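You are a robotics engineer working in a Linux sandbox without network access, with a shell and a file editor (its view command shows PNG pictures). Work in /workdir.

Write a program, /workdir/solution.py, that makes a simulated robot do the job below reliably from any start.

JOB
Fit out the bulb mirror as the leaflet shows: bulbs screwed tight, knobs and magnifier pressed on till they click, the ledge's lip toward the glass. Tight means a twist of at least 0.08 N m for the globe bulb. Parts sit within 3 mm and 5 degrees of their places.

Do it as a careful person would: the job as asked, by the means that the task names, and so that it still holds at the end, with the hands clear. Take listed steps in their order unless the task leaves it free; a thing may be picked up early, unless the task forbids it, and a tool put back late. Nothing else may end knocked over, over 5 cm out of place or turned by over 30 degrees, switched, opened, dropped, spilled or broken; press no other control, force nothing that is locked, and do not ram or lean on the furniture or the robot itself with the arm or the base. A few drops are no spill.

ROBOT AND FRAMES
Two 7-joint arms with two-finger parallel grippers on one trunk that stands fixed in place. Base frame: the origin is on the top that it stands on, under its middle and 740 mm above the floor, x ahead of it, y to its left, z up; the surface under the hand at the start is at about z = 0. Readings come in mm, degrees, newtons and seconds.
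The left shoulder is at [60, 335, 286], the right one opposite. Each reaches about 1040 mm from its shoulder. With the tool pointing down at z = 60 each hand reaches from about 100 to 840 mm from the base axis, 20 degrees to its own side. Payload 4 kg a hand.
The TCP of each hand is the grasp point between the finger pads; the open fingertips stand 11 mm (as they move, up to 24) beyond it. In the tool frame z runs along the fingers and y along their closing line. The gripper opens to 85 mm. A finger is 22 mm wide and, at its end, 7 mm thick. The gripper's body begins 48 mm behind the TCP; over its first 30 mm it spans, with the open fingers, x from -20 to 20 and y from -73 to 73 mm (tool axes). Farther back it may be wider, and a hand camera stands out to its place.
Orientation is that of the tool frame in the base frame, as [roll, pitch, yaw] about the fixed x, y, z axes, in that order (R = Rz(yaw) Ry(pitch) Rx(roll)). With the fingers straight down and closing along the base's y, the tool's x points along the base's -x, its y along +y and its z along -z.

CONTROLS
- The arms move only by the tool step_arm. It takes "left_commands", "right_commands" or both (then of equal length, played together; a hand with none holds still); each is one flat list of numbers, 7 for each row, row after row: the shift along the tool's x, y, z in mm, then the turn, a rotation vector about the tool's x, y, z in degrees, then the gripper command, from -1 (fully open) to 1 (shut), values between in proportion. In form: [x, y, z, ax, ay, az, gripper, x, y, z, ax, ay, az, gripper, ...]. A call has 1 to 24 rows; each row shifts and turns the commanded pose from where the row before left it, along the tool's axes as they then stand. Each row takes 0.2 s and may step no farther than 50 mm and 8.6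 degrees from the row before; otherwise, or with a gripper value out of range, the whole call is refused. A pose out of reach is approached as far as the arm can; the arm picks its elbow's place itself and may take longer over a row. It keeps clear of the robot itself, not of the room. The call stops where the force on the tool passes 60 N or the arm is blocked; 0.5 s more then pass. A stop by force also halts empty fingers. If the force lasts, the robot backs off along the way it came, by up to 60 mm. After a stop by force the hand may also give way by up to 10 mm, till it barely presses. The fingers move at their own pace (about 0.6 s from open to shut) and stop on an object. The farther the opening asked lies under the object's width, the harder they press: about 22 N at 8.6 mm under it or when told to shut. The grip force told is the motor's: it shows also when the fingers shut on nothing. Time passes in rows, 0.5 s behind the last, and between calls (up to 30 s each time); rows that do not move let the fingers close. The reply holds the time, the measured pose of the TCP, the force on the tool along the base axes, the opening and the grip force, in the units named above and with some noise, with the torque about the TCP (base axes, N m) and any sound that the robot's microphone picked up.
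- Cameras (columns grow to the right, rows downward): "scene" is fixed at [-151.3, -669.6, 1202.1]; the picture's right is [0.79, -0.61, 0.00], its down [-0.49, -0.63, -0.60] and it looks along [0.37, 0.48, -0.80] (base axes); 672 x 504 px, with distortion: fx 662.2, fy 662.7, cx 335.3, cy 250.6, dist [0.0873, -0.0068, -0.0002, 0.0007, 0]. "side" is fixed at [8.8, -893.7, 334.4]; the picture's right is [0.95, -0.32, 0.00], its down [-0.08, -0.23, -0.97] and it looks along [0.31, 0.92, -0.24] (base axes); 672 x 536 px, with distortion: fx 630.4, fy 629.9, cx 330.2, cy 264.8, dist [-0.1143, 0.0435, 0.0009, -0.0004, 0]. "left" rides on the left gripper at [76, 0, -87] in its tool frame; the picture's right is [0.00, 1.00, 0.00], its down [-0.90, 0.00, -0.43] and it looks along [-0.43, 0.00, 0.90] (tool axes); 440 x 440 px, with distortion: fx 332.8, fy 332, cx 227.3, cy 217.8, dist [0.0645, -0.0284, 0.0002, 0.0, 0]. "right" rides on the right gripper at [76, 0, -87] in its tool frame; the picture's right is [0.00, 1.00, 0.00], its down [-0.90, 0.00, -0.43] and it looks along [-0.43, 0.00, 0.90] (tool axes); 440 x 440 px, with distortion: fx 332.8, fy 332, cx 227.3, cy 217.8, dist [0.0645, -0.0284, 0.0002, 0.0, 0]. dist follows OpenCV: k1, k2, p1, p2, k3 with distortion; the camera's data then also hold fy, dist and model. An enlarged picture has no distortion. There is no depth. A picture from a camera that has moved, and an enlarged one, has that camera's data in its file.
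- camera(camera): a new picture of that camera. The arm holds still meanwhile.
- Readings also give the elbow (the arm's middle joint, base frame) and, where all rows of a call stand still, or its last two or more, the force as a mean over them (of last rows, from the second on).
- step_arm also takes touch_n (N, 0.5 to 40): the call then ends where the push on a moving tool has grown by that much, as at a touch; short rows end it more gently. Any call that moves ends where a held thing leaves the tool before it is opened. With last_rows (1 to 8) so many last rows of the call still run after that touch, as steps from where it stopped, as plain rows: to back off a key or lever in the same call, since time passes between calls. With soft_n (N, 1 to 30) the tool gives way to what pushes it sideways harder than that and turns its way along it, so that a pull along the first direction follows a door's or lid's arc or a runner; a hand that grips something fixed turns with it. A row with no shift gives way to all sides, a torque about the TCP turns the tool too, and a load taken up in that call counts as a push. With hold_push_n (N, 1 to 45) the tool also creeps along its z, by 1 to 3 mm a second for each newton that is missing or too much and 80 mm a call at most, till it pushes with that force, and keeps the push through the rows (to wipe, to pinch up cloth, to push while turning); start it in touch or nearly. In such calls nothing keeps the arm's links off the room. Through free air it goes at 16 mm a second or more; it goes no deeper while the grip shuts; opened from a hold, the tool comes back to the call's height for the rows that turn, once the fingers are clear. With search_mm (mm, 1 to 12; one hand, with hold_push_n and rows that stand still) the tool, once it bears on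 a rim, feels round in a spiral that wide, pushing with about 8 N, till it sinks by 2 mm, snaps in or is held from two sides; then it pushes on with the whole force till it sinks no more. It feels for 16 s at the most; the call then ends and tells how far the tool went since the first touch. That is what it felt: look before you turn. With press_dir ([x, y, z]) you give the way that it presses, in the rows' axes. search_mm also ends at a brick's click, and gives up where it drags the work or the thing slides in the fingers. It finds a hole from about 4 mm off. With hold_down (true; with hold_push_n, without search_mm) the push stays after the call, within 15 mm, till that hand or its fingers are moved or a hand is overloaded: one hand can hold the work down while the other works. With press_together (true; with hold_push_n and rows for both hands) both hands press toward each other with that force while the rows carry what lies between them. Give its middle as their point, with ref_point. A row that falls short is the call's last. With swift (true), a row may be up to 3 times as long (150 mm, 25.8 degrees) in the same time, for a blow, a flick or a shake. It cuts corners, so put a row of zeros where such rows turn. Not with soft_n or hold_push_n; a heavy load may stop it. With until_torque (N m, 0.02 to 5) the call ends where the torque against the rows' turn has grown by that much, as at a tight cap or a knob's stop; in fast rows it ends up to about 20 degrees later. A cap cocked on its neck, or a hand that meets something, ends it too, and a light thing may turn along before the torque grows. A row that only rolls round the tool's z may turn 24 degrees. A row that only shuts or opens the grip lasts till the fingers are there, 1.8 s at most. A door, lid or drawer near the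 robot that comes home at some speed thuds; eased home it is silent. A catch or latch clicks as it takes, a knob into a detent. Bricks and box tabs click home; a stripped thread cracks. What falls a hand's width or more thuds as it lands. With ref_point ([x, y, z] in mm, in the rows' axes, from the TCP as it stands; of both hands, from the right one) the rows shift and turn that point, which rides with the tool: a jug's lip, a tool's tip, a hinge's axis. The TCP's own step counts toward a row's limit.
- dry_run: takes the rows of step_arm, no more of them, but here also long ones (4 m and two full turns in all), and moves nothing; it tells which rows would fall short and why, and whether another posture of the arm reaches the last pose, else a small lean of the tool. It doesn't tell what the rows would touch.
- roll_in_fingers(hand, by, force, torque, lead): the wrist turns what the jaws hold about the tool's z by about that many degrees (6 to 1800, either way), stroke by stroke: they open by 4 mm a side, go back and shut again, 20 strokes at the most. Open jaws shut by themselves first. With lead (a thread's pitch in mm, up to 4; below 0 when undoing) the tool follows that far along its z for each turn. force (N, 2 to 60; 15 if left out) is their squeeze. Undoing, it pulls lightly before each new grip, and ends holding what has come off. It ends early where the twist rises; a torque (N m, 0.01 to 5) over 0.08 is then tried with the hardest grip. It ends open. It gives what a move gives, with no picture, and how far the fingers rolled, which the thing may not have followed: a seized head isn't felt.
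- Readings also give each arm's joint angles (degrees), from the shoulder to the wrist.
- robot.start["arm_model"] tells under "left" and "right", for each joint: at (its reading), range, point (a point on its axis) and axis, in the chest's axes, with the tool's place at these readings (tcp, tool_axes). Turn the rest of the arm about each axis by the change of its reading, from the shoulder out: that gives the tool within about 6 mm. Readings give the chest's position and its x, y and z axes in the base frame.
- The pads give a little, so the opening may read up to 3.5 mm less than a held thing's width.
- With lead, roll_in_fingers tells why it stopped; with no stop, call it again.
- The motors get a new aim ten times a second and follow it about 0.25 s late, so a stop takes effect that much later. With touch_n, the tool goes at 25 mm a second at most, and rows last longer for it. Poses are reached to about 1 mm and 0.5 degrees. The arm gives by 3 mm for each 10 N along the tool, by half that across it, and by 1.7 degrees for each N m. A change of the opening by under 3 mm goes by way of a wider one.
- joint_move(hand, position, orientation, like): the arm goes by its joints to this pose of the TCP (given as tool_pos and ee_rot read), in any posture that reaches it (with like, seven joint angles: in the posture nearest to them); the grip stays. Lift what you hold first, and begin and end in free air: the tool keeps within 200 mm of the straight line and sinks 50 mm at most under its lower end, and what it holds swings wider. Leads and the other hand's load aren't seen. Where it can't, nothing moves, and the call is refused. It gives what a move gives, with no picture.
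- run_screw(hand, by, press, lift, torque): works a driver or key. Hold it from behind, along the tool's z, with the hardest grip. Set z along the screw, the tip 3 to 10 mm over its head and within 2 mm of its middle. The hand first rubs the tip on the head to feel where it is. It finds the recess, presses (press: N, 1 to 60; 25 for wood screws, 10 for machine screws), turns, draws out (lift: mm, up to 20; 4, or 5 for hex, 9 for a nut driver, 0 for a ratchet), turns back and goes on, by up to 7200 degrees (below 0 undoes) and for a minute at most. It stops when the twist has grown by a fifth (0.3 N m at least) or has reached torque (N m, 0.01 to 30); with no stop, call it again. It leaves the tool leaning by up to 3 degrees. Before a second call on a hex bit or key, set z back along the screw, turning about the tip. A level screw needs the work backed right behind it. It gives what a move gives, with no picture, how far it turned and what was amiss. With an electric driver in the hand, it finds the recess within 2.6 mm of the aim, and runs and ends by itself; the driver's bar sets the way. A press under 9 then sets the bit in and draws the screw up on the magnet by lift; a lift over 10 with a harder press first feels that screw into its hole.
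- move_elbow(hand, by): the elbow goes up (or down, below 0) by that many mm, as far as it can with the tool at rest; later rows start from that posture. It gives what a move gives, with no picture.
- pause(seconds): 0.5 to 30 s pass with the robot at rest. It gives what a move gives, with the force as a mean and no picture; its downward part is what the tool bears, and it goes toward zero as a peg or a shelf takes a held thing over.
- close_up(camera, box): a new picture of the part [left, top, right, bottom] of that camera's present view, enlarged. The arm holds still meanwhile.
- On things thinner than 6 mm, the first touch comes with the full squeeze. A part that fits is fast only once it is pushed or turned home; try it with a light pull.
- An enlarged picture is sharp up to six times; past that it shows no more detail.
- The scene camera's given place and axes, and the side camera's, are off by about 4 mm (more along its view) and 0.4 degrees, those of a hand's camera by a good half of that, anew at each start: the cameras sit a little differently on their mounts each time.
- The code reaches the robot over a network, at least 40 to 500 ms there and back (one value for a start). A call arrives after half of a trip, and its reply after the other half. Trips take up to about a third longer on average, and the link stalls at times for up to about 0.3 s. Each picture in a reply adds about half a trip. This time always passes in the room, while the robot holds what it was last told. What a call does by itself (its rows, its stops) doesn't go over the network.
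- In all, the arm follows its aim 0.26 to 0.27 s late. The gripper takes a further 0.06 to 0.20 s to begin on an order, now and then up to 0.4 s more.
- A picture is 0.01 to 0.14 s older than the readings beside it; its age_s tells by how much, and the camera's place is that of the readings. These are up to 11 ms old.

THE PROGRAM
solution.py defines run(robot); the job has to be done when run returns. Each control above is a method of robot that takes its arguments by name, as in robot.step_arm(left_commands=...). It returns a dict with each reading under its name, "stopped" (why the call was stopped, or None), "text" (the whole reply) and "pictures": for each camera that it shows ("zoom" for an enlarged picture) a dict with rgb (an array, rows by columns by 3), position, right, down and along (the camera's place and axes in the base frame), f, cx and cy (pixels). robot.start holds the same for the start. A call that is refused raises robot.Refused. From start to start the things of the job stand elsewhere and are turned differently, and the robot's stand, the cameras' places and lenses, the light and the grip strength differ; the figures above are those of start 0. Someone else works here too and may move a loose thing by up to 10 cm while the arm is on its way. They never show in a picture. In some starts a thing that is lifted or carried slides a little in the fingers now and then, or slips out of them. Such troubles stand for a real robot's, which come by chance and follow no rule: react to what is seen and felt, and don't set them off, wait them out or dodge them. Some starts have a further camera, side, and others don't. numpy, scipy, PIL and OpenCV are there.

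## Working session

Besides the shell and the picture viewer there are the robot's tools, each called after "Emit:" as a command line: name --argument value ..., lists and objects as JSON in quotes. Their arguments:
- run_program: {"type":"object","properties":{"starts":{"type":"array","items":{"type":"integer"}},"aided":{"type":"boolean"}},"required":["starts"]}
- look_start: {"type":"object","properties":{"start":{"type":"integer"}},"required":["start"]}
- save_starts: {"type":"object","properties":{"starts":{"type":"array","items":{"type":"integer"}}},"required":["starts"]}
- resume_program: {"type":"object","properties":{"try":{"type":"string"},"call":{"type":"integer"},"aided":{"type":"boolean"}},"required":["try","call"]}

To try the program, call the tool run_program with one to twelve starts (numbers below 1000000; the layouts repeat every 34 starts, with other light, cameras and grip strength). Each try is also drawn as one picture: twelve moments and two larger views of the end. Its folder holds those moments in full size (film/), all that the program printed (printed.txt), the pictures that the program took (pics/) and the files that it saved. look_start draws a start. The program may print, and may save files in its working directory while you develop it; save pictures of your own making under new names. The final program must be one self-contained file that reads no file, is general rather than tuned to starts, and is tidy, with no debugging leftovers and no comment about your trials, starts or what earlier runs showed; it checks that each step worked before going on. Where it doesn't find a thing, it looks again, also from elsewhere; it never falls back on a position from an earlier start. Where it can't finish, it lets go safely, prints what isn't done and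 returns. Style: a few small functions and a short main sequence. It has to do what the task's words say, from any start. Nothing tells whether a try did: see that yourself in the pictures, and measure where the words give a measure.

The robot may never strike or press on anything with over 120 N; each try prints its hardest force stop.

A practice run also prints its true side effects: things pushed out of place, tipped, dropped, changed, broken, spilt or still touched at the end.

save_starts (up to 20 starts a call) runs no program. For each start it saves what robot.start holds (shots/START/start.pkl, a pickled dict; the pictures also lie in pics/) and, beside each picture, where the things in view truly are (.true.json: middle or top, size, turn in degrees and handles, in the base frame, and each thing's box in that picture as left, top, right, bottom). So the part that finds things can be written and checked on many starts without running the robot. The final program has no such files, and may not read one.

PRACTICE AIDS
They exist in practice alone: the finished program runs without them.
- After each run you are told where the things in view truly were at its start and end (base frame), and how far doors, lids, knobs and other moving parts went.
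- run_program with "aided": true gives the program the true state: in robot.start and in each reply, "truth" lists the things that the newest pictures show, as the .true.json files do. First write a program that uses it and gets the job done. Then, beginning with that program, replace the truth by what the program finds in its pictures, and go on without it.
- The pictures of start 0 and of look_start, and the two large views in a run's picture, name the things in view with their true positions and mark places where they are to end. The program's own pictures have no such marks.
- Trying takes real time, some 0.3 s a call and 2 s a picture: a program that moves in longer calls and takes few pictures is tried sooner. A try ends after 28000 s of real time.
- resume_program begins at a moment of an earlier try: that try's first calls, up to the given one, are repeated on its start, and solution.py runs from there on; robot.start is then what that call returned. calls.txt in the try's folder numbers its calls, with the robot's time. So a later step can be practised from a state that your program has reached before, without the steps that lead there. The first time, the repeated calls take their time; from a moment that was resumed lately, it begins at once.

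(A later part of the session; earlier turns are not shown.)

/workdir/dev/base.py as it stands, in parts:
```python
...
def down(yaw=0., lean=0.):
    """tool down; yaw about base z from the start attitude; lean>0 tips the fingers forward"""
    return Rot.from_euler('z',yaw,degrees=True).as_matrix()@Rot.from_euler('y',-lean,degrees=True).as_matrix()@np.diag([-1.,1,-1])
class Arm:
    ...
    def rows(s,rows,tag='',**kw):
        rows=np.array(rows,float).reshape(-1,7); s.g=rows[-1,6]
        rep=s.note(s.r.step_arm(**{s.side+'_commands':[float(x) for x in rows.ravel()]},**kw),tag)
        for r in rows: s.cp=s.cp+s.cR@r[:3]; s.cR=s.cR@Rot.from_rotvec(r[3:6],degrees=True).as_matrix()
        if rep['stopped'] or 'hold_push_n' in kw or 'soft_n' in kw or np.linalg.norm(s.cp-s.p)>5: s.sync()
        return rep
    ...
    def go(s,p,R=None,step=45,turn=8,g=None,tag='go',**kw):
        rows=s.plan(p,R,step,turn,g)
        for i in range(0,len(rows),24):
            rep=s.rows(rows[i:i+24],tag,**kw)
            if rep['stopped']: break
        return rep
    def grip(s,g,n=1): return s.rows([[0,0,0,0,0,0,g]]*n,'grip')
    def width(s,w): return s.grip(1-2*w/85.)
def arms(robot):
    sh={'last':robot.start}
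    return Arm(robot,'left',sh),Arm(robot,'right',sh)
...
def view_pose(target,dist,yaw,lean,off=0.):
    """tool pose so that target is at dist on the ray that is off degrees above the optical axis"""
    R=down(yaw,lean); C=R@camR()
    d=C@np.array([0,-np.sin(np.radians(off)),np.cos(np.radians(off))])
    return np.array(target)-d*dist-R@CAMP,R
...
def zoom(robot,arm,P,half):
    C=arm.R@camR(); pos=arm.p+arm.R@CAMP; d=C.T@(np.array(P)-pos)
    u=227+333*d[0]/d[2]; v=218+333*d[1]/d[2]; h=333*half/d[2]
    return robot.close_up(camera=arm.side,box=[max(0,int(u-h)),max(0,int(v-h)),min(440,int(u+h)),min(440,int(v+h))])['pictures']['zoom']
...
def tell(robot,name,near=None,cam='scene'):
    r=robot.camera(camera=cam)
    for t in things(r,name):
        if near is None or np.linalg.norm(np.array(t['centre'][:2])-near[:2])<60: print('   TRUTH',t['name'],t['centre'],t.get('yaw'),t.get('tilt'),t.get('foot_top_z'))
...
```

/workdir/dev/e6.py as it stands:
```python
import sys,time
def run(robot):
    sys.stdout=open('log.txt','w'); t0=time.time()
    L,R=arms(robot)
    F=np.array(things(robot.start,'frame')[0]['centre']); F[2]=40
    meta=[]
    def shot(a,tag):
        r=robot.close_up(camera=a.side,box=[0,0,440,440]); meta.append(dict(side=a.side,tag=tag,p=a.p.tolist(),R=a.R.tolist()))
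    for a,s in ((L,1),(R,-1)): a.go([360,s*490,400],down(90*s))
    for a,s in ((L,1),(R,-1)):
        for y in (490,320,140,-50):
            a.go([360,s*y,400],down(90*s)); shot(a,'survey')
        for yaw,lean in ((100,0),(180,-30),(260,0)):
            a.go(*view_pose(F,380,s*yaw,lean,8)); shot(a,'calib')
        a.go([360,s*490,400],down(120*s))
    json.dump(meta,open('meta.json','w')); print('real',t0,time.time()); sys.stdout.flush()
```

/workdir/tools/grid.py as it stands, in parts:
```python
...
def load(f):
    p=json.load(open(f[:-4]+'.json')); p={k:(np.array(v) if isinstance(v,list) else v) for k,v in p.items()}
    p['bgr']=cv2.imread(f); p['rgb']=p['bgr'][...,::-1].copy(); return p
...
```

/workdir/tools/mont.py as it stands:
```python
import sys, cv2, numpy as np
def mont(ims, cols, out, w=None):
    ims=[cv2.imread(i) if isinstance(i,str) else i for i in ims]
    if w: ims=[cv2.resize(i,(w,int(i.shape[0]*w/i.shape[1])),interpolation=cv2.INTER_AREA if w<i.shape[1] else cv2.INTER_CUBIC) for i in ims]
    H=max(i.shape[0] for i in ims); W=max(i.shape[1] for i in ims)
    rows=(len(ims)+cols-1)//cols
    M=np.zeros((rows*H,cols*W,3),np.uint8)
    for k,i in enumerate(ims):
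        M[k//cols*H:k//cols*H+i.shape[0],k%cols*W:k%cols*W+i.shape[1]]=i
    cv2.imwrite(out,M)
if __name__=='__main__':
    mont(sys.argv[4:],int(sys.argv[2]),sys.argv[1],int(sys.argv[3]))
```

Emit:
run_program --starts '[35,37,39,40,42,44,47,48,54,58,63,67]' --aided true

```text
start 35: the program ran to its end; ended at 38 s after 32 calls; force stops 0; side effects: none; picture: runs/008_start35/film.png
truly, at the start (base frame, mm): bulb mirror frame middle [308.0, 55.0, 29.0], turned -90.0 degrees; phone ledge middle [272.0, -139.0, 13.0], turned -5.0 degrees; globe bulb middle [265.0, 247.0, 31.0], turned 171.0 degrees; globe bulb middle [134.0, 265.0, 35.0], turned -28.0 degrees; globe bulb middle [154.0, 370.0, 41.0], turned -150.0 degrees; globe bulb middle [132.0, 25.0, 19.0], turned 113.0 degrees; globe bulb middle [334.0, 446.0, 41.0], turned -148.0 degrees; globe bulb middle [454.0, 432.0, 41.0], turned -23.0 degrees; dimmer knob middle [196.0, -156.0, 16.0], turned -72.0 degrees; dimmer knob middle [150.0, -342.0, 16.0], turned 12.0 degrees; round magnifier middle [404.0, -305.0, 15.0], turned -78.0 degrees; blue work board middle [313.0, 55.0, 8.0], turned -90.0 degrees; bulb mirror leaflet middle [593.0, 55.0, 133.0], turned -90.0 degrees; bulb holder middle [313.0, 345.0, 17.0], turned -90.0 degrees
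truly, at the end (base frame, mm): bulb mirror frame middle [308.0, 55.0, 29.0], turned -90.0 degrees; phone ledge middle [272.0, -139.0, 13.0], turned -5.0 degrees; globe bulb middle [265.0, 247.0, 31.0], turned 171.0 degrees; globe bulb middle [134.0, 265.0, 35.0], turned -28.0 degrees; globe bulb middle [154.0, 370.0, 41.0], turned -150.0 degrees; globe bulb middle [132.0, 25.0, 19.0], turned 113.0 degrees; globe bulb middle [334.0, 446.0, 41.0], turned -148.0 degrees; globe bulb middle [454.0, 432.0, 41.0], turned -23.0 degrees; dimmer knob middle [196.0, -156.0, 16.0], turned -72.0 degrees; dimmer knob middle [150.0, -342.0, 16.0], turned 12.0 degrees; round magnifier middle [404.0, -305.0, 15.0], turned -78.0 degrees; ceiling light button middle [688.0, -440.0, 363.0], slid to -0.0 (shut 0.0, open 3.0); dressing table light button middle [688.0, -380.0, 363.0], slid to -0.0 (shut 0.0, open 3.0); bulb holder middle [313.0, 345.0, 17.0], turned -90.0 degrees
truly, parts that move: ceiling light button slides from 0 (shut) to 3 (open) mm: -0 at the start, -0 to -0 on the way, -0 at the end; dressing table light button slides from 0 (shut) to 3 (open) mm: -0 at the start, -0 to -0 on the way, -0 at the end

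start 37: the program ran to its end; ended at 52 s after 32 calls; force stops 0; side effects: none; picture: runs/008_start37/film.png
truly, at the start (base frame, mm): bulb mirror frame middle [279.0, -71.0, 29.0], turned 26.0 degrees; phone ledge middle [208.0, -448.0, 13.0], turned 109.0 degrees; globe bulb middle [408.0, 381.0, 41.0], turned 48.0 degrees; globe bulb middle [322.0, 159.0, 41.0], turned -79.0 degrees; globe bulb middle [211.0, 194.0, 41.0], turned -54.0 degrees; globe bulb middle [244.0, 264.0, 41.0], turned 98.0 degrees; globe bulb middle [414.0, 166.0, 41.0], turned 172.0 degrees; globe bulb middle [516.0, 222.0, 41.0], turned 1.0 degrees; dimmer knob middle [362.0, -316.0, 16.0], turned 92.0 degrees; dimmer knob middle [542.0, -287.0, 14.0], turned -88.0 degrees; round magnifier middle [409.0, -407.0, 15.0], turned 164.0 degrees; bulb holder middle [363.0, 245.0, 17.0], turned -90.0 degrees; bulb mirror leaflet middle [643.0, -45.0, 133.0], turned -90.0 degrees; blue work board middle [363.0, -45.0, 8.0], turned -90.0 degrees; dressing table light button middle [738.0, -480.0, 363.0], slid to -0.0 (shut 0.0, open 3.0)
truly, at the end (base frame, mm): bulb mirror frame middle [279.0, -71.0, 29.0], turned 26.0 degrees; phone ledge middle [208.0, -448.0, 13.0], turned 109.0 degrees; globe bulb middle [408.0, 381.0, 41.0], turned 48.0 degrees; globe bulb middle [322.0, 159.0, 41.0], turned -79.0 degrees; globe bulb middle [211.0, 194.0, 41.0], turned -54.0 degrees; globe bulb middle [244.0, 264.0, 41.0], turned 98.0 degrees; globe bulb middle [414.0, 166.0, 41.0], turned 172.0 degrees; globe bulb middle [516.0, 222.0, 41.0], turned 1.0 degrees; dimmer knob middle [362.0, -316.0, 16.0], turned 92.0 degrees; dimmer knob middle [542.0, -287.0, 14.0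], turned -88.0 degrees; round magnifier middle [409.0, -407.0, 15.0], turned 164.0 degrees; dressing table light button middle [738.0, -480.0, 363.0], slid to -0.0 (shut 0.0, open 3.0); ceiling light button middle [738.0, -540.0, 363.0], slid to -0.0 (shut 0.0, open 3.0)
truly, parts that move: dressing table light button slides from 0 (shut) to 3 (open) mm: -0 at the start, -0 to -0 on the way, -0 at the end; ceiling light button slides from 0 (shut) to 3 (open) mm: -0 at the start, -0 to -0 on the way, -0 at the end

start 39: the program ran to its end; ended at 51 s after 32 calls; force stops 0; side effects: none; picture: runs/008_start39/film.png
truly, at the start (base frame, mm): bulb mirror frame middle [255.0, 17.0, 28.0], turned 2.0 degrees; phone ledge middle [140.0, -211.0, 12.0], turned -122.0 degrees; globe bulb middle [251.0, 397.0, 41.0], turned -116.0 degrees; globe bulb middle [132.0, 266.0, 35.0], turned -58.0 degrees; globe bulb middle [327.0, 429.0, 41.0], turned -162.0 degrees; globe bulb middle [144.0, 235.0, 25.0], turned 75.0 degrees; globe bulb middle [440.0, 344.0, 41.0], turned -138.0 degrees; globe bulb middle [479.0, 255.0, 41.0], turned 93.0 degrees; dimmer knob middle [294.0, -277.0, 16.0], turned 78.0 degrees; dimmer knob middle [556.0, -346.0, 10.0], turned 159.0 degrees; round magnifier middle [337.0, -189.0, 15.0], turned 63.0 degrees; bulb mirror leaflet middle [593.0, 5.0, 133.0], turned -90.0 degrees; blue work board middle [313.0, 5.0, 8.0], turned -90.0 degrees; bulb holder middle [313.0, 295.0, 17.0], turned -90.0 degrees
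truly, at the end (base frame, mm): bulb mirror frame middle [255.0, 17.0, 28.0], turned 2.0 degrees; phone ledge middle [140.0, -211.0, 12.0], turned -122.0 degrees; globe bulb middle [251.0, 397.0, 41.0], turned -116.0 degrees; globe bulb middle [132.0, 266.0, 35.0], turned -58.0 degrees; globe bulb middle [327.0, 429.0, 41.0], turned -162.0 degrees; globe bulb middle [144.0, 235.0, 25.0], turned 75.0 degrees; globe bulb middle [440.0, 344.0, 41.0], turned -138.0 degrees; globe bulb middle [479.0, 255.0, 41.0], turned 93.0 degrees; dimmer knob middle [294.0, -277.0, 16.0], turned 78.0 degrees; dimmer knob middle [556.0, -346.0, 10.0], turned 159.0 degrees; round magnifier middle [337.0, -189.0, 15.0], turned 63.0 degrees; ceiling light button middle [688.0, -490.0, 363.0], slid to -0.0 (shut 0.0, open 3.0); dressing table light button middle [688.0, -430.0, 363.0], slid to -0.0 (shut 0.0, open 3.0); bulb holder middle [313.0, 295.0, 17.0], turned -90.0 degrees
truly, parts that move: ceiling light button slides from 0 (shut) to 3 (open) mm: -0 at the start, -0 to -0 on the way, -0 at the end; dressing table light button slides from 0 (shut) to 3 (open) mm: -0 at the start, -0 to -0 on the way, -0 at the end

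start 40: the program ran to its end; ended at 41 s after 32 calls; force stops 0; side effects: none; picture: runs/008_start40/film.png
truly, at the start (base frame, mm): bulb mirror frame middle [308.0, 5.0, 29.0], turned -90.0 degrees; phone ledge middle [243.0, -196.0, 13.0], turned -179.0 degrees; globe bulb middle [352.0, 416.0, 41.0], turned -159.0 degrees; globe bulb middle [454.0, 304.0, 41.0], turned -93.0 degrees; globe bulb middle [417.0, 416.0, 41.0], turned 81.0 degrees; globe bulb middle [126.0, 63.0, 35.0], turned -58.0 degrees; globe bulb middle [167.0, 237.0, 41.0], turned 10.0 degrees; globe bulb middle [234.0, 399.0, 21.0], turned -177.0 degrees; dimmer knob middle [133.0, -23.0, 14.0], turned -1.0 degrees; dimmer knob middle [137.0, -325.0, 14.0], turned -120.0 degrees; round magnifier middle [440.0, -215.0, 15.0], turned 110.0 degrees; bulb mirror leaflet middle [593.0, 5.0, 133.0], turned -90.0 degrees; blue work board middle [313.0, 5.0, 8.0], turned -90.0 degrees; bulb holder middle [313.0, 295.0, 17.0], turned -90.0 degrees
truly, at the end (base frame, mm): bulb mirror frame middle [308.0, 5.0, 29.0], turned -90.0 degrees; phone ledge middle [243.0, -196.0, 13.0], turned -179.0 degrees; globe bulb middle [352.0, 416.0, 41.0], turned -159.0 degrees; globe bulb middle [454.0, 304.0, 41.0], turned -93.0 degrees; globe bulb middle [417.0, 416.0, 41.0], turned 81.0 degrees; globe bulb middle [126.0, 63.0, 35.0], turned -58.0 degrees; globe bulb middle [167.0, 237.0, 41.0], turned 10.0 degrees; globe bulb middle [234.0, 399.0, 21.0], turned -177.0 degrees; dimmer knob middle [133.0, -23.0, 14.0], turned -1.0 degrees; dimmer knob middle [137.0, -325.0, 14.0], turned -120.0 degrees; round magnifier middle [440.0, -215.0, 15.0], turned 110.0 degrees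; ceiling light button middle [688.0, -490.0, 363.0], slid to -0.0 (shut 0.0, open 3.0); dressing table light button middle [688.0, -430.0, 363.0], slid to -0.0 (shut 0.0, open 3.0); bulb holder middle [313.0, 295.0, 17.0], turned -90.0 degrees
truly, parts that move: ceiling light button slides from 0 (shut) to 3 (open) mm: -0 at the start, -0 to -0 on the way, -0 at the end; dressing table light button slides from 0 (shut) to 3 (open) mm: -0 at the start, -0 to -0 on the way, -0 at the end

start 42: the program ran to its end; ended at 60 s after 32 calls; force stops 0; side effects: none; picture: runs/008_start42/film.png
truly, at the start (base frame, mm): bulb mirror frame middle [317.0, -89.0, 29.0], turned -172.0 degrees; phone ledge middle [276.0, -395.0, 13.0], turned 58.0 degrees; globe bulb middle [369.0, 302.0, 41.0], turned -98.0 degrees; globe bulb middle [314.0, 114.0, 41.0], turned -103.0 degrees; globe bulb middle [218.0, 209.0, 41.0], turned -160.0 degrees; globe bulb middle [251.0, 323.0, 41.0], turned -44.0 degrees; globe bulb middle [543.0, 155.0, 35.0], turned -36.0 degrees; globe bulb middle [81.0, 18.0, 16.0], turned -50.0 degrees; dimmer knob middle [214.0, -343.0, 16.0], turned -55.0 degrees; dimmer knob middle [421.0, -431.0, 16.0], turned 55.0 degrees; round magnifier middle [413.0, -341.0, 15.0], turned -91.0 degrees; bulb holder middle [363.0, 195.0, 17.0], turned -90.0 degrees; dressing table light button middle [738.0, -530.0, 363.0], slid to -0.0 (shut 0.0, open 3.0); bulb mirror leaflet middle [643.0, -95.0, 133.0], turned -90.0 degrees; blue work board middle [363.0, -95.0, 8.0], turned -90.0 degrees; ceiling light button middle [738.0, -590.0, 363.0], slid to -0.0 (shut 0.0, open 3.0)
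truly, at the end (base frame, mm): bulb mirror frame middle [317.0, -89.0, 29.0], turned -172.0 degrees; phone ledge middle [276.0, -395.0, 13.0], turned 58.0 degrees; globe bulb middle [369.0, 302.0, 41.0], turned -98.0 degrees; globe bulb middle [314.0, 114.0, 41.0], turned -103.0 degrees; globe bulb middle [218.0, 209.0, 41.0], turned -160.0 degrees; globe bulb middle [251.0, 323.0, 41.0], turned -44.0 degrees; globe bulb middle [543.0, 155.0, 35.0], turned -36.0 degrees; globe bulb middle [81.0, 18.0, 16.0], turned -50.0 degrees; dimmer knob middle [214.0, -343.0, 16.0], turned -55.0 degrees; dimmer knob middle [421.0, -431.0, 16.0], turned 55.0 degrees; round magnifier middle [413.0, -341.0, 15.0], turned -91.0 degrees; dressing table light button middle [738.0, -530.0, 363.0], slid to -0.0 (shut 0.0, open 3.0); ceiling light button middle [738.0, -590.0, 363.0], slid to -0.0 (shut 0.0, open 3.0)
truly, parts that move: dressing table light button slides from 0 (shut) to 3 (open) mm: -0 at the start, -0 to -0 on the way, -0 at the end; ceiling light button slides from 0 (shut) to 3 (open) mm: -0 at the start, -0 to -0 on the way, -0 at the end

start 44: the program ran to its end; ended at 42 s after 32 calls; force stops 0; side effects: none; picture: runs/008_start44/film.png
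truly, at the start (base frame, mm): bulb mirror frame middle [358.0, 105.0, 29.0], turned -90.0 degrees; phone ledge middle [344.0, -296.0, 13.0], turned -105.0 degrees; globe bulb middle [84.0, 452.0, 15.0], turned 13.0 degrees; globe bulb middle [180.0, 258.0, 35.0], turned -128.0 degrees; globe bulb middle [418.0, 489.0, 41.0], turned -36.0 degrees; globe bulb middle [495.0, 513.0, 41.0], turned 134.0 degrees; globe bulb middle [228.0, 421.0, 41.0], turned 77.0 degrees; globe bulb middle [466.0, 309.0, 41.0], turned 112.0 degrees; dimmer knob middle [512.0, -211.0, 16.0], turned -76.0 degrees; dimmer knob middle [227.0, -143.0, 16.0], turned -168.0 degrees; round magnifier middle [222.0, -262.0, 15.0], turned 68.0 degrees; blue work board middle [363.0, 105.0, 8.0], turned -90.0 degrees; bulb mirror leaflet middle [650.0, 129.0, 133.0], turned -89.0 degrees; bulb holder middle [363.0, 395.0, 17.0], turned -90.0 degrees
truly, at the end (base frame, mm): bulb mirror frame middle [358.0, 105.0, 29.0], turned -90.0 degrees; phone ledge middle [344.0, -296.0, 13.0], turned -105.0 degrees; globe bulb middle [84.0, 452.0, 15.0], turned 13.0 degrees; globe bulb middle [180.0, 258.0, 35.0], turned -128.0 degrees; globe bulb middle [418.0, 489.0, 41.0], turned -36.0 degrees; globe bulb middle [495.0, 513.0, 41.0], turned 134.0 degrees; globe bulb middle [228.0, 421.0, 41.0], turned 77.0 degrees; globe bulb middle [466.0, 309.0, 41.0], turned 112.0 degrees; dimmer knob middle [512.0, -211.0, 16.0], turned -76.0 degrees; dimmer knob middle [227.0, -143.0, 16.0], turned -168.0 degrees; round magnifier middle [222.0, -262.0, 15.0], turned 68.0 degrees; bulb holder middle [363.0, 395.0, 17.0], turned -90.0 degrees; ceiling light button middle [738.0, -390.0, 363.0], slid to -0.0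 (shut 0.0, open 3.0); dressing table light button middle [738.0, -330.0, 363.0], slid to -0.0 (shut 0.0, open 3.0)
truly, parts that move: ceiling light button slides from 0 (shut) to 3 (open) mm: -0 at the start, -0 to -0 on the way, -0 at the end; dressing table light button slides from 0 (shut) to 3 (open) mm: -0 at the start, -0 to -0 on the way, -0 at the end

start 47: the program ran to its end; ended at 45 s after 32 calls; force stops 0; side effects: none; picture: runs/008_start47/film.png
truly, at the start (base frame, mm): bulb mirror frame middle [358.0, 5.0, 29.0], turned -90.0 degrees; phone ledge middle [413.0, -211.0, 13.0], turned -54.0 degrees; globe bulb middle [425.0, 203.0, 41.0], turned 78.0 degrees; globe bulb middle [434.0, 423.0, 41.0], turned -77.0 degrees; globe bulb middle [533.0, 271.0, 29.0], turned -153.0 degrees; globe bulb middle [264.0, 427.0, 41.0], turned 25.0 degrees; globe bulb middle [540.0, 229.0, 19.0], turned -43.0 degrees; globe bulb middle [178.0, 271.0, 35.0], turned 163.0 degrees; dimmer knob middle [385.0, -365.0, 16.0], turned 139.0 degrees; dimmer knob middle [197.0, -152.0, 16.0], turned 170.0 degrees; round magnifier middle [541.0, -343.0, 14.0], turned -130.0 degrees; bulb mirror leaflet middle [643.0, 5.0, 133.0], turned -90.0 degrees; blue work board middle [363.0, 5.0, 8.0], turned -90.0 degrees; bulb holder middle [363.0, 295.0, 17.0], turned -90.0 degrees; dressing table light button middle [738.0, -430.0, 363.0], slid to -0.0 (shut 0.0, open 3.0)
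truly, at the end (base frame, mm): bulb mirror frame middle [358.0, 5.0, 29.0], turned -90.0 degrees; phone ledge middle [413.0, -211.0, 13.0], turned -54.0 degrees; globe bulb middle [425.0, 203.0, 41.0], turned 78.0 degrees; globe bulb middle [434.0, 423.0, 41.0], turned -77.0 degrees; globe bulb middle [533.0, 271.0, 29.0], turned -153.0 degrees; globe bulb middle [264.0, 427.0, 41.0], turned 25.0 degrees; globe bulb middle [540.0, 229.0, 19.0], turned -43.0 degrees; globe bulb middle [178.0, 271.0, 35.0], turned 163.0 degrees; dimmer knob middle [385.0, -365.0, 16.0], turned 139.0 degrees; dimmer knob middle [197.0, -152.0, 16.0], turned 170.0 degrees; round magnifier middle [541.0, -343.0, 14.0], turned -130.0 degrees; ceiling light button middle [738.0, -490.0, 363.0], slid to -0.0 (shut 0.0, open 3.0); dressing table light button middle [738.0, -430.0, 363.0], slid to -0.0 (shut 0.0, open 3.0); bulb holder middle [363.0, 295.0, 17.0], turned -90.0 degrees
truly, parts that move: dressing table light button slides from 0 (shut) to 3 (open) mm: -0 at the start, -0 to -0 on the way, -0 at the end; ceiling light button slides from 0 (shut) to 3 (open) mm: -0 at the start, -0 to -0 on the way, -0 at the end

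start 48: the program ran to its end; ended at 47 s after 32 calls; force stops 0; side effects: none; picture: runs/008_start48/film.png
truly, at the start (base frame, mm): bulb mirror frame middle [236.0, -9.0, 28.0], turned 174.0 degrees; phone ledge middle [215.0, -349.0, 13.0], turned 55.0 degrees; globe bulb middle [458.0, 196.0, 41.0], turned 150.0 degrees; globe bulb middle [191.0, 281.0, 41.0], turned -106.0 degrees; globe bulb middle [321.0, 357.0, 41.0], turned 138.0 degrees; globe bulb middle [198.0, 353.0, 41.0], turned 78.0 degrees; globe bulb middle [473.0, 283.0, 41.0], turned -172.0 degrees; globe bulb middle [185.0, 200.0, 41.0], turned 86.0 degrees; dimmer knob middle [452.0, -399.0, 16.0], turned -71.0 degrees; dimmer knob middle [333.0, -406.0, 16.0], turned 156.0 degrees; round magnifier middle [137.0, -212.0, 12.0], turned 20.0 degrees; bulb mirror leaflet middle [636.0, -37.0, 133.0], turned -93.0 degrees; bulb holder middle [337.0, 253.0, 17.0], turned -91.0 degrees; blue work board middle [331.0, -37.0, 8.0], turned -91.0 degrees
truly, at the end (base frame, mm): bulb mirror frame middle [236.0, -9.0, 28.0], turned 174.0 degrees; phone ledge middle [215.0, -349.0, 13.0], turned 55.0 degrees; globe bulb middle [458.0, 196.0, 41.0], turned 150.0 degrees; globe bulb middle [191.0, 281.0, 41.0], turned -106.0 degrees; globe bulb middle [321.0, 357.0, 41.0], turned 138.0 degrees; globe bulb middle [198.0, 353.0, 41.0], turned 78.0 degrees; globe bulb middle [473.0, 283.0, 41.0], turned -172.0 degrees; globe bulb middle [185.0, 200.0, 41.0], turned 86.0 degrees; dimmer knob middle [452.0, -399.0, 16.0], turned -71.0 degrees; dimmer knob middle [333.0, -406.0, 16.0], turned 156.0 degrees; round magnifier middle [137.0, -212.0, 12.0], turned 20.0 degrees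; dressing table light button middle [738.0, -480.0, 363.0], slid to -0.0 (shut 0.0, open 3.0); ceiling light button middle [738.0, -540.0, 363.0], slid to -0.0 (shut 0.0, open 3.0); bulb holder middle [337.0, 253.0, 17.0], turned -91.0 degrees
truly, parts that move: dressing table light button slides from 0 (shut) to 3 (open) mm: -0 at the start, -0 to -0 on the way, -0 at the end; ceiling light button slides from 0 (shut) to 3 (open) mm: -0 at the start, -0 to -0 on the way, -0 at the end

start 54: the program ran to its end; ended at 46 s after 32 calls; force stops 0; side effects: none; picture: runs/008_start54/film.png
truly, at the start (base frame, mm): bulb mirror frame middle [279.0, -49.0, 29.0], turned 69.0 degrees; phone ledge middle [376.0, -463.0, 13.0], turned 74.0 degrees; globe bulb middle [377.0, 366.0, 41.0], turned 35.0 degrees; globe bulb middle [205.0, 317.0, 41.0], turned 153.0 degrees; globe bulb middle [506.0, 4.0, 41.0], turned -89.0 degrees; globe bulb middle [245.0, 207.0, 41.0], turned 18.0 degrees; globe bulb middle [182.0, 227.0, 35.0], turned 3.0 degrees; globe bulb middle [511.0, 226.0, 41.0], turned 124.0 degrees; dimmer knob middle [182.0, -333.0, 13.0], turned -96.0 degrees; dimmer knob middle [179.0, -280.0, 13.0], turned -69.0 degrees; round magnifier middle [648.0, -320.0, 9.0], turned 149.0 degrees; bulb mirror leaflet middle [643.0, -45.0, 133.0], turned -90.0 degrees; blue work board middle [363.0, -45.0, 8.0], turned -90.0 degrees; bulb holder middle [363.0, 245.0, 17.0], turned -90.0 degrees
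truly, at the end (base frame, mm): bulb mirror frame middle [279.0, -49.0, 29.0], turned 69.0 degrees; phone ledge middle [376.0, -463.0, 13.0], turned 74.0 degrees; globe bulb middle [377.0, 366.0, 41.0], turned 35.0 degrees; globe bulb middle [205.0, 317.0, 41.0], turned 153.0 degrees; globe bulb middle [506.0, 4.0, 41.0], turned -89.0 degrees; globe bulb middle [245.0, 207.0, 41.0], turned 18.0 degrees; globe bulb middle [182.0, 227.0, 35.0], turned 3.0 degrees; globe bulb middle [511.0, 226.0, 41.0], turned 124.0 degrees; dimmer knob middle [182.0, -333.0, 13.0], turned -96.0 degrees; dimmer knob middle [179.0, -280.0, 13.0], turned -69.0 degrees; round magnifier middle [648.0, -320.0, 9.0], turned 149.0 degrees

start 58: the program ran to its end; ended at 32 s after 32 calls; force stops 0; side effects: none; picture: runs/008_start58/film.png
truly, at the start (base frame, mm): bulb mirror frame middle [356.0, 31.0, 29.0], turned -90.0 degrees; phone ledge middle [559.0, -268.0, 10.0], turned -44.0 degrees; globe bulb middle [212.0, 349.0, 41.0], turned -20.0 degrees; globe bulb middle [485.0, 370.0, 41.0], turned 166.0 degrees; globe bulb middle [235.0, 435.0, 41.0], turned 115.0 degrees; globe bulb middle [285.0, 283.0, 45.0], turned -90.0 degrees; globe bulb middle [151.0, 78.0, 16.0], turned -81.0 degrees; globe bulb middle [193.0, 274.0, 41.0], turned 50.0 degrees; dimmer knob middle [187.0, -314.0, 15.0], turned 104.0 degrees; dimmer knob middle [450.0, -369.0, 16.0], turned -3.0 degrees; round magnifier middle [332.0, -324.0, 15.0], turned 38.0 degrees; bulb holder middle [361.0, 321.0, 17.0], turned -90.0 degrees; blue work board middle [361.0, 31.0, 8.0], turned -90.0 degrees; bulb mirror leaflet middle [651.0, 51.0, 133.0], turned -90.0 degrees
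truly, at the end (base frame, mm): bulb mirror frame middle [356.0, 31.0, 29.0], turned -90.0 degrees; phone ledge middle [559.0, -268.0, 10.0], turned -44.0 degrees; globe bulb middle [212.0, 349.0, 41.0], turned -20.0 degrees; globe bulb middle [485.0, 370.0, 41.0], turned 166.0 degrees; globe bulb middle [235.0, 435.0, 41.0], turned 115.0 degrees; globe bulb middle [285.0, 283.0, 45.0], turned -90.0 degrees; globe bulb middle [151.0, 78.0, 16.0], turned -81.0 degrees; globe bulb middle [193.0, 274.0, 41.0], turned 50.0 degrees; dimmer knob middle [187.0, -314.0, 15.0], turned 104.0 degrees; dimmer knob middle [450.0, -369.0, 16.0], turned -3.0 degrees; round magnifier middle [332.0, -324.0, 15.0], turned 38.0 degrees; ceiling light button middle [738.0, -440.0, 363.0], slid to -0.0 (shut 0.0, open 3.0); bulb holder middle [361.0, 321.0, 17.0], turned -90.0 degrees; dressing table light button middle [738.0, -380.0, 363.0], slid to -0.0 (shut 0.0, open 3.0)
truly, parts that move: ceiling light button slides from 0 (shut) to 3 (open) mm: -0 at the start, -0 to -0 on the way, -0 at the end; dressing table light button slides from 0 (shut) to 3 (open) mm: -0 at the start, -0 to -0 on the way, -0 at the end

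start 63: the program ran to its end; ended at 47 s after 32 calls; force stops 0; side effects: none; picture: runs/008_start63/film.png
truly, at the start (base frame, mm): bulb mirror frame middle [316.0, -52.0, 29.0], turned 161.0 degrees; phone ledge middle [187.0, -286.0, 12.0], turned 23.0 degrees; globe bulb middle [177.0, 171.0, 35.0], turned -113.0 degrees; globe bulb middle [225.0, 192.0, 22.0], turned 122.0 degrees; globe bulb middle [141.0, 251.0, 16.0], turned -15.0 degrees; globe bulb middle [501.0, 190.0, 41.0], turned 51.0 degrees; globe bulb middle [309.0, 343.0, 41.0], turned -37.0 degrees; globe bulb middle [569.0, 306.0, 15.0], turned -139.0 degrees; dimmer knob middle [360.0, -441.0, 16.0], turned 87.0 degrees; dimmer knob middle [295.0, -440.0, 16.0], turned -104.0 degrees; round magnifier middle [509.0, -405.0, 15.0], turned 12.0 degrees; bulb mirror leaflet middle [650.0, -44.0, 133.0], turned -90.0 degrees; blue work board middle [363.0, -45.0, 8.0], turned -90.0 degrees; dressing table light button middle [738.0, -480.0, 363.0], slid to -0.0 (shut 0.0, open 3.0); bulb holder middle [363.0, 245.0, 17.0], turned -90.0 degrees; ceiling light button middle [738.0, -540.0, 363.0], slid to -0.0 (shut 0.0, open 3.0)
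truly, at the end (base frame, mm): bulb mirror frame middle [316.0, -52.0, 29.0], turned 161.0 degrees; phone ledge middle [187.0, -286.0, 12.0], turned 23.0 degrees; globe bulb middle [177.0, 171.0, 35.0], turned -113.0 degrees; globe bulb middle [225.0, 192.0, 22.0], turned 122.0 degrees; globe bulb middle [141.0, 251.0, 16.0], turned -15.0 degrees; globe bulb middle [501.0, 190.0, 41.0], turned 51.0 degrees; globe bulb middle [309.0, 343.0, 41.0], turned -37.0 degrees; globe bulb middle [569.0, 306.0, 15.0], turned -139.0 degrees; dimmer knob middle [360.0, -441.0, 16.0], turned 87.0 degrees; dimmer knob middle [295.0, -440.0, 16.0], turned -104.0 degrees; round magnifier middle [509.0, -405.0, 15.0], turned 12.0 degrees; dressing table light button middle [738.0, -480.0, 363.0], slid to -0.0 (shut 0.0, open 3.0); ceiling light button middle [738.0, -540.0, 363.0], slid to -0.0 (shut 0.0, open 3.0)
truly, parts that move: dressing table light button slides from 0 (shut) to 3 (open) mm: -0 at the start, -0 to -0 on the way, -0 at the end; ceiling light button slides from 0 (shut) to 3 (open) mm: -0 at the start, -0 to -0 on the way, -0 at the end

start 67: the program ran to its end; ended at 43 s after 32 calls; force stops 0; side effects: none; picture: runs/008_start67/film.png
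truly, at the start (base frame, mm): bulb mirror frame middle [379.0, 72.0, 29.0], turned 85.0 degrees; phone ledge middle [509.0, -208.0, 13.0], turned -50.0 degrees; globe bulb middle [199.0, 252.0, 41.0], turned -8.0 degrees; globe bulb middle [299.0, 477.0, 41.0], turned 151.0 degrees; globe bulb middle [228.0, 335.0, 41.0], turned 97.0 degrees; globe bulb middle [183.0, 176.0, 20.0], turned -69.0 degrees; globe bulb middle [543.0, 357.0, 35.0], turned 123.0 degrees; globe bulb middle [367.0, 469.0, 41.0], turned -171.0 degrees; dimmer knob middle [183.0, -44.0, 14.0], turned 2.0 degrees; dimmer knob middle [488.0, -321.0, 16.0], turned 55.0 degrees; round magnifier middle [267.0, -315.0, 15.0], turned -165.0 degrees; bulb holder middle [363.0, 345.0, 17.0], turned -90.0 degrees; blue work board middle [363.0, 55.0, 8.0], turned -90.0 degrees; bulb mirror leaflet middle [643.0, 55.0, 133.0], turned -90.0 degrees
truly, at the end (base frame, mm): bulb mirror frame middle [379.0, 72.0, 29.0], turned 85.0 degrees; phone ledge middle [509.0, -208.0, 13.0], turned -50.0 degrees; globe bulb middle [199.0, 252.0, 41.0], turned -8.0 degrees; globe bulb middle [299.0, 477.0, 41.0], turned 151.0 degrees; globe bulb middle [228.0, 335.0, 41.0], turned 97.0 degrees; globe bulb middle [183.0, 176.0, 20.0], turned -69.0 degrees; globe bulb middle [543.0, 357.0, 35.0], turned 123.0 degrees; globe bulb middle [367.0, 469.0, 41.0], turned -171.0 degrees; dimmer knob middle [183.0, -44.0, 14.0], turned 2.0 degrees; dimmer knob middle [488.0, -321.0, 16.0], turned 55.0 degrees; round magnifier middle [267.0, -315.0, 15.0], turned -165.0 degrees; ceiling light button middle [738.0, -440.0, 363.0], slid to -0.0 (shut 0.0, open 3.0); bulb holder middle [363.0, 345.0, 17.0], turned -90.0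 degrees; dressing table light button middle [738.0, -380.0, 363.0], slid to -0.0 (shut 0.0, open 3.0)
truly, parts that move: ceiling light button slides from 0 (shut) to 3 (open) mm: -0 at the start, -0 to -0 on the way, -0 at the end; dressing table light button slides from 0 (shut) to 3 (open) mm: -0 at the start, -0 to -0 on the way, -0 at the end
```

```bash
cd /workdir; for d in $(ls -d runs/* | tail -12); do echo $d $(tail -1 $d/log.txt) $(grep -c "reach\|stopped" $d/log.txt); done; ls $(ls -d runs/* | tail -1)
```

```text
runs/008_start35 real 1797881354.9416106 1797881405.0948293 11
runs/008_start37 real 1797881420.0898032 1797881477.3153877 0
runs/008_start39 real 1797881357.810305 1797881418.0931623 0
runs/008_start40 real 1797881420.2998252 1797881471.99721 10
runs/008_start42 real 1797881387.433327 1797881451.2338555 0
runs/008_start44 real 1797881384.956044 1797881433.7035728 12
runs/008_start47 real 1797881355.2783482 1797881408.699664 0
runs/008_start48 real 1797881384.1595392 1797881438.167329 0
runs/008_start54 real 1797881417.7616823 1797881474.0229695 0
runs/008_start58 real 1797881420.0748706 1797881462.4176445 11
runs/008_start63 real 1797881354.817981 1797881410.5342064 0
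runs/008_start67 real 1797881385.9100459 1797881434.7806737 11
calls.txt
film
film.png
log.txt
meta.json
pics
printed.txt
solution.py
```

```bash
cd /workdir
cut -c1-60,110-330 runs/008_start35/log.txt | head -12; python3 tools/mont.py v/a.png 4 440 $(ls runs/008_start39/pics/*zoom.png | sed -n '1,4p;8,14p') $(ls runs/008_start47/pics/*zoom.png | sed -n '2p')
```

```text
[3.5] left go p=[364.3,489.1,393.8] r=[180.0,0.0,-96.0] F=[0eft hand out of reach,approached as far as the arm can: row 12 (row 12: joint 6,7 at its end (1 is at the s']
[6.6] right go p=[358.5,-492.0,398.0] r=[-179.9,-0.3,89.9] F0.1 
[7.5] left go p=[362.6,489.4,393.8] r=[-180.0,0.2,-95.2] F=['left hand out of reach,approached as far as the arm can: row 1 (row 1: joint 6,7 at its end (1 is at the sho']
[8.8] left go p=[361.6,484.4,392.8] r=[-180.0,0.2,-95.2] F=['left hand out of reach,approached as far as the arm can: row 1 (row 1: joint 6,7 at its end (1 is at the sho']
[10.1] left go p=[359.4,475.5,391.7] r=[-179.5,0.2,-95.2] F=eft hand out of reach,approached as far as the arm can: row 1 (row 1: joint 6,7 at its end (1 is at the sho']
[11.3] left go p=[359.4,470.5,391.9] r=[-179.6,0.7,-95.2] F=['left hand out of reach,approached as far as the arm can: row 1 (row 1: joint 6,7 at its end (1 is at the sho']
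[12.6] left go p=[357.0,460.1,388.7] r=[-179.5,0.7,-95.2] F=0 ['left hand out of reach,approached as far as the arm can: row 1 (row 1: joint 6,7 at its end (1 is at the sho']
[13.8] left go p=[353.5,457.0,387.1] r=[-179.0,0.8,-94.7] F=1 ['left hand out of reach,approached as far as the arm can: row 1 (row 1: joint 6,7 at its end (1 is at the sho']
[15.1] left go p=[353.5,456.0,385.8] r=[-179.1,0.8,-94.2] F='left hand out of reach,approached as far as the arm can: row 1 (row 1: joint 6,7 at its end (1 is at the sho']
[16.3] left go p=[352.5,456.6,386.1] r=[-179.0,0.8,-93.7] F=1 ['left hand out of reach,approached as far as the arm can: row 1 (row 1: joint 6,7 at its end (1 is at the sho']
[17.3] right go p=[359.3,-490.9,398.2] r=[-180.0,0.0,90.1] F
[19.2] right go p=[359.2,-319.4,399.8] r=[-180.0,0.1,90.1] F1 
```

View /workdir/v/a.png

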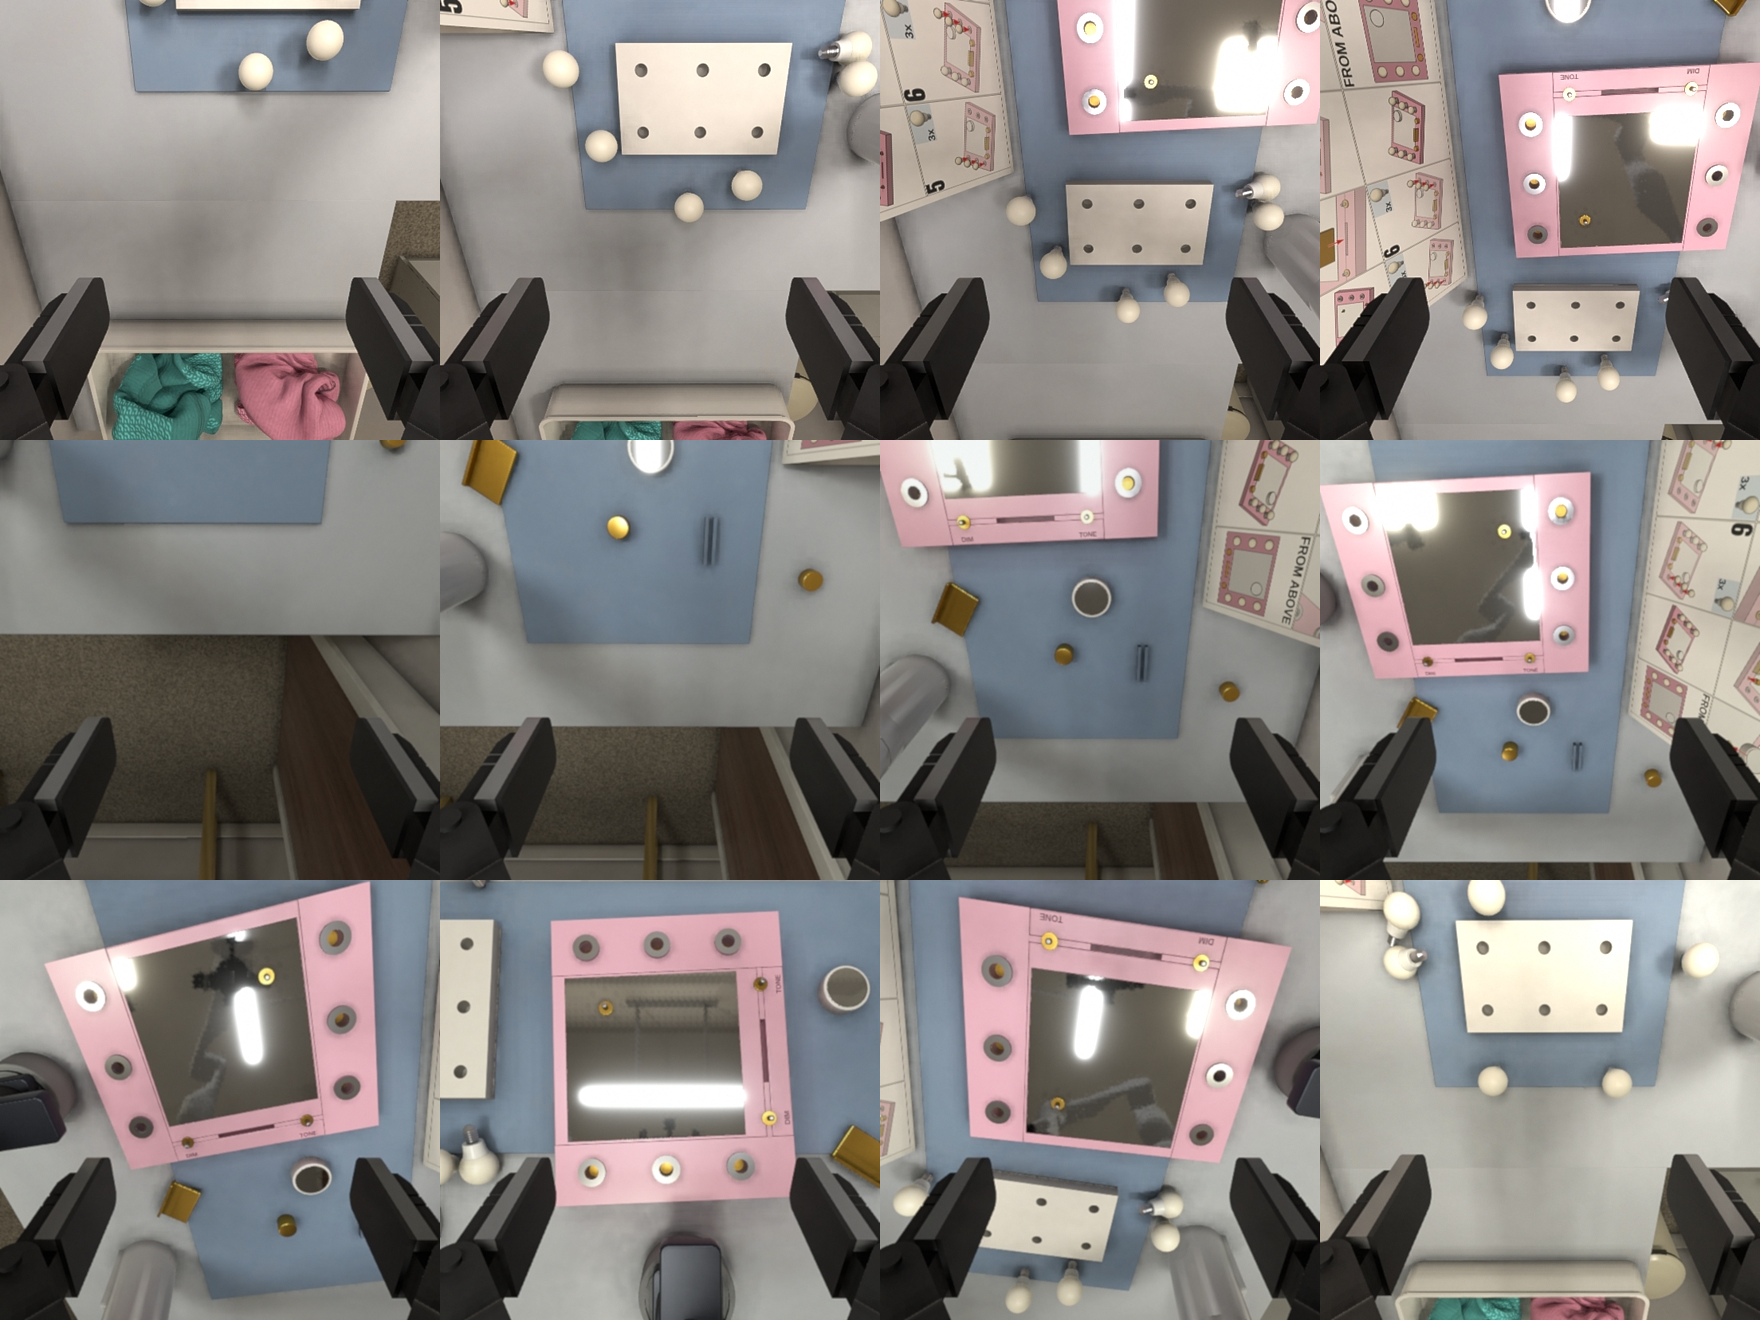

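```bash
cd /workdir; python3 - <<'E'
import pickle,numpy as np
for s in range(0,34,1):
    d=pickle.load(open(f'shots/{s}/start.pkl','rb'))
    if s<14 or s in(24,25): print(s,np.round(d['left_joint angles']).astype(int),np.round(d['left_tool_pos']).astype(int),np.round(d['right_joint angles']).astype(int),np.round(d['right_tool_pos']).astype(int),d['arm_model']['left']['point'][0],d['arm_model']['right']['point'][0])
E
grep -h "" runs/008_start40/log.txt | head -2 | cut -c1-300
```

```text
0 [ -4  20 -42  86  13  80 141] [436 148 319] [-11  19 -46  93  14  74 142] [ 426 -172  287] [60.0, 330.0, -128.3] [60.0, -330.0, -128.3]
1 [  12   24   48   81  -18   82 -144] [490 482 314] [ 44  20  -1  79   0  81 134] [376  -8 325] [60.0, 330.0, -128.3] [60.0, -330.0, -128.3]
2 [  15   16   47   98  -12   72 -145] [425 473 282] [ 43  16   0  79   0  85 137] [374 -37 355] [60.0, 330.0, -128.3] [60.0, -330.0, -128.3]
3 [ -2  14 -31  88   7  80 150] [422 181 334] [-34  34 -71  90  32  80 140] [ 477 -260  278] [60.0, 330.0, -128.3] [60.0, -330.0, -128.3]
4 [ 12  22 -27  79  10  82 140] [449 100 323] [-25  33 -66  83  30  83 139] [ 495 -224  297] [60.0, 330.0, -128.3] [60.0, -330.0, -128.3]
5 [-51  29 -80  95  29  81 148] [438 323 300] [ 39  18  -6  89   2  72 135] [374 -36 281] [60.0, 330.0, -128.3] [60.0, -330.0, -128.3]
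6 [   6    6   28   90   -3   84 -159] [399 438 365] [ 42  18  -2  79   1  83 135] [376 -23 339] [60.0, 330.0, -128.3] [60.0, -330.0, -128.3]
7 [-25  20 -48  81  15  85 157] [472 268 348] [  0  22 -40  87  15  76 138] [ 441 -130  290] [60.0, 330.0, -128.3] [60.0, -330.0, -128.3]
8 [ -5  18 -40  88  11  79 144] [430 163 320] [-29  29 -66  82  26  86 145] [ 483 -249  327] [60.0, 330.0, -128.3] [60.0, -330.0, -128.3]
9 [  4  22 -34  88  12  74 140] [442 127 283] [-34  20 -74  86  20  88 140] [ 409 -210  363] [60.0, 330.0, -128.3] [60.0, -330.0, -128.3]
10 [  27   22   62   91  -19   79 -143] [456 446 302] [ 47  23   0  82   0  76 133] [376  14 287] [60.0, 330.0, -128.3] [60.0, -330.0, -128.3]
11 [-13  10 -37  92   6  80 155] [407 215 337] [  4  18 -32  80  10  85 144] [ 439 -136  348] [60.0, 330.0, -128.3] [60.0, -330.0, -128.3]
12 [-45  37 -84  94  37  83 137] [455 297 280] [ 13   8 -26  88   4  85 141] [ 357 -118  365] [60.0, 330.0, -128.3] [60.0, -330.0, -128.3]
13 [-34  19 -72  87  18  87 142] [408 212 360] [ -5  22 -42  95  15  69 140] [ 432 -156  258] [60.0, 330.0, -128.3] [60.0, -330.0, -128.3]
24 [  44   27   68   93  -26   77 -152] [480 343 277] [  6  22 -34  84  13  77 139] [ 446 -113  298] [60.0, 330.0, -128.3] [60.0, -330.0, -128.3]
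25 [  29   15   65   96  -14   78 -141] [410 469 314] [ 48  22   1  79   0  80 134] [376  11 310] [60.0, 330.0, -128.3] [60.0, -330.0, -128.3]
[3.6] left go p=[364.7,487.1,394.7] r=[-180.0,0.3,-96.4] F=[0.7,-0.6,0.0] T=[-0.02,0.03,0.02] w=85.5 gf=0.1 ['left hand out of reach,approached as far as the arm can: row 12 (row 12: joint 6,7 at its end (1 is at the s']
[7.1] right go p=[359.5,-490.3,400.2] r=[-180.0,-0.2,90.3] F=[-0.2,-0.1,-0.1] T=[-0.02,-0.02,-0.01] w=85.5 gf=0.1 
```

```bash
cd /workdir
cat > dev/e7.py <<'E'
import sys
def ext(w): return 11+57.15*(np.sqrt(1-(w/114.3-.089)**2)-.756)
def run(robot):
    sys.stdout=open('log.txt','w')
    L,R=arms(robot)
    loc=lambda x,y,z: np.array([363+y,-95-x,z])
    R.go([350,-350,300]); 
    for yaw,lean,d in ((170,0,450),(110,40,450),(180,50,450)):
        L.go(*view_pose([40,0,80],d,yaw,lean,0)); robot.close_up(camera='left',box=[0,0,440,440])
    L.go([350,250,330],down(180)); L.go([350,250,330],down(270))
    H=np.array([350,-200,250.])
    L.go(*view_pose(H-[0,0,20],350,270,64.5,0))
    for src,w in (([333,-454,32.5],28),([322,-311,28],54)):
        R.go([*src[:2],120],down(0),g=1-2*(w+25)/85); R.go(src); R.grip(1); R.go([*src[:2],110]); R.go(H)
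        robot.close_up(camera='right',box=[60,220,400,440]); zoom(robot,L,H-[0,0,20],35)
        R.go(H,Rot.from_euler('x',60,degrees=True).as_matrix()@down(0)); zoom(robot,L,H+R.R[:,2]*20,35)
        R.go(H,down(0)); R.go([*src[:2],110]); R.go(src); R.width(w+25); R.go([*src[:2],120])
    R.grip(-1); R.go([330,-300,330],down(90)); L.go([350,250,330],down(180))
    src,dst=[333,322],loc(-125,85,0)
    L.go([*src,160],down(180),g=-0.5); L.go([*src,65]); L.grip(1); L.go([*src,160]); H=np.array([350,150,250.]); L.go(H)
    R.go(*view_pose(H-[0,0,25],300,90,64.5,0)); zoom(robot,R,H-[0,0,25],45); robot.close_up(camera='left',box=[60,160,400,440])
    L.go(H,down(270)); zoom(robot,R,H-[0,0,25],45)
    R.go([330,-400,330],down(0))
    L.go([*dst[:2],160]); L.go([*dst[:2],110]); L.go([*dst[:2],70],touch_n=3,step=3)
    def roll(a,g,**kw):
        n=int(np.ceil(abs(a)/24)); L.rows([[0,0,0,0,0,a/n,g]]*n,'roll',**kw); print('J7',L['joint angles'][6])
    o=1-2*52/85; c=1-2*33/85
    for k,amt in enumerate((320,320,320)):
        L.grip(o); roll(-160-L['joint angles'][6] if k<2 else -170-L['joint angles'][6],o); L.grip(c)
        n=14; L.rows([[0,0,2.8*amt/360/n,0,0,amt/n,c]]*n,'screw'); tell(robot,'globe',dst,'left')
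    L.grip(o); roll(-150-L['joint angles'][6],o); L.grip(1)
    for i in range(40):
        L.rows([[0,0,0,0,0,5,1]]+[[0,0,0,0,0,0,1]]*6,'tw')
        if i%5==4: tell(robot,'globe',dst,'left')
    L.width(60); L.go(L.cp+80*Z); tell(robot,'frame'); sys.stdout.flush()
E
cat dev/base.py dev/e7.py > solution.py
```

```text
(no output)
```

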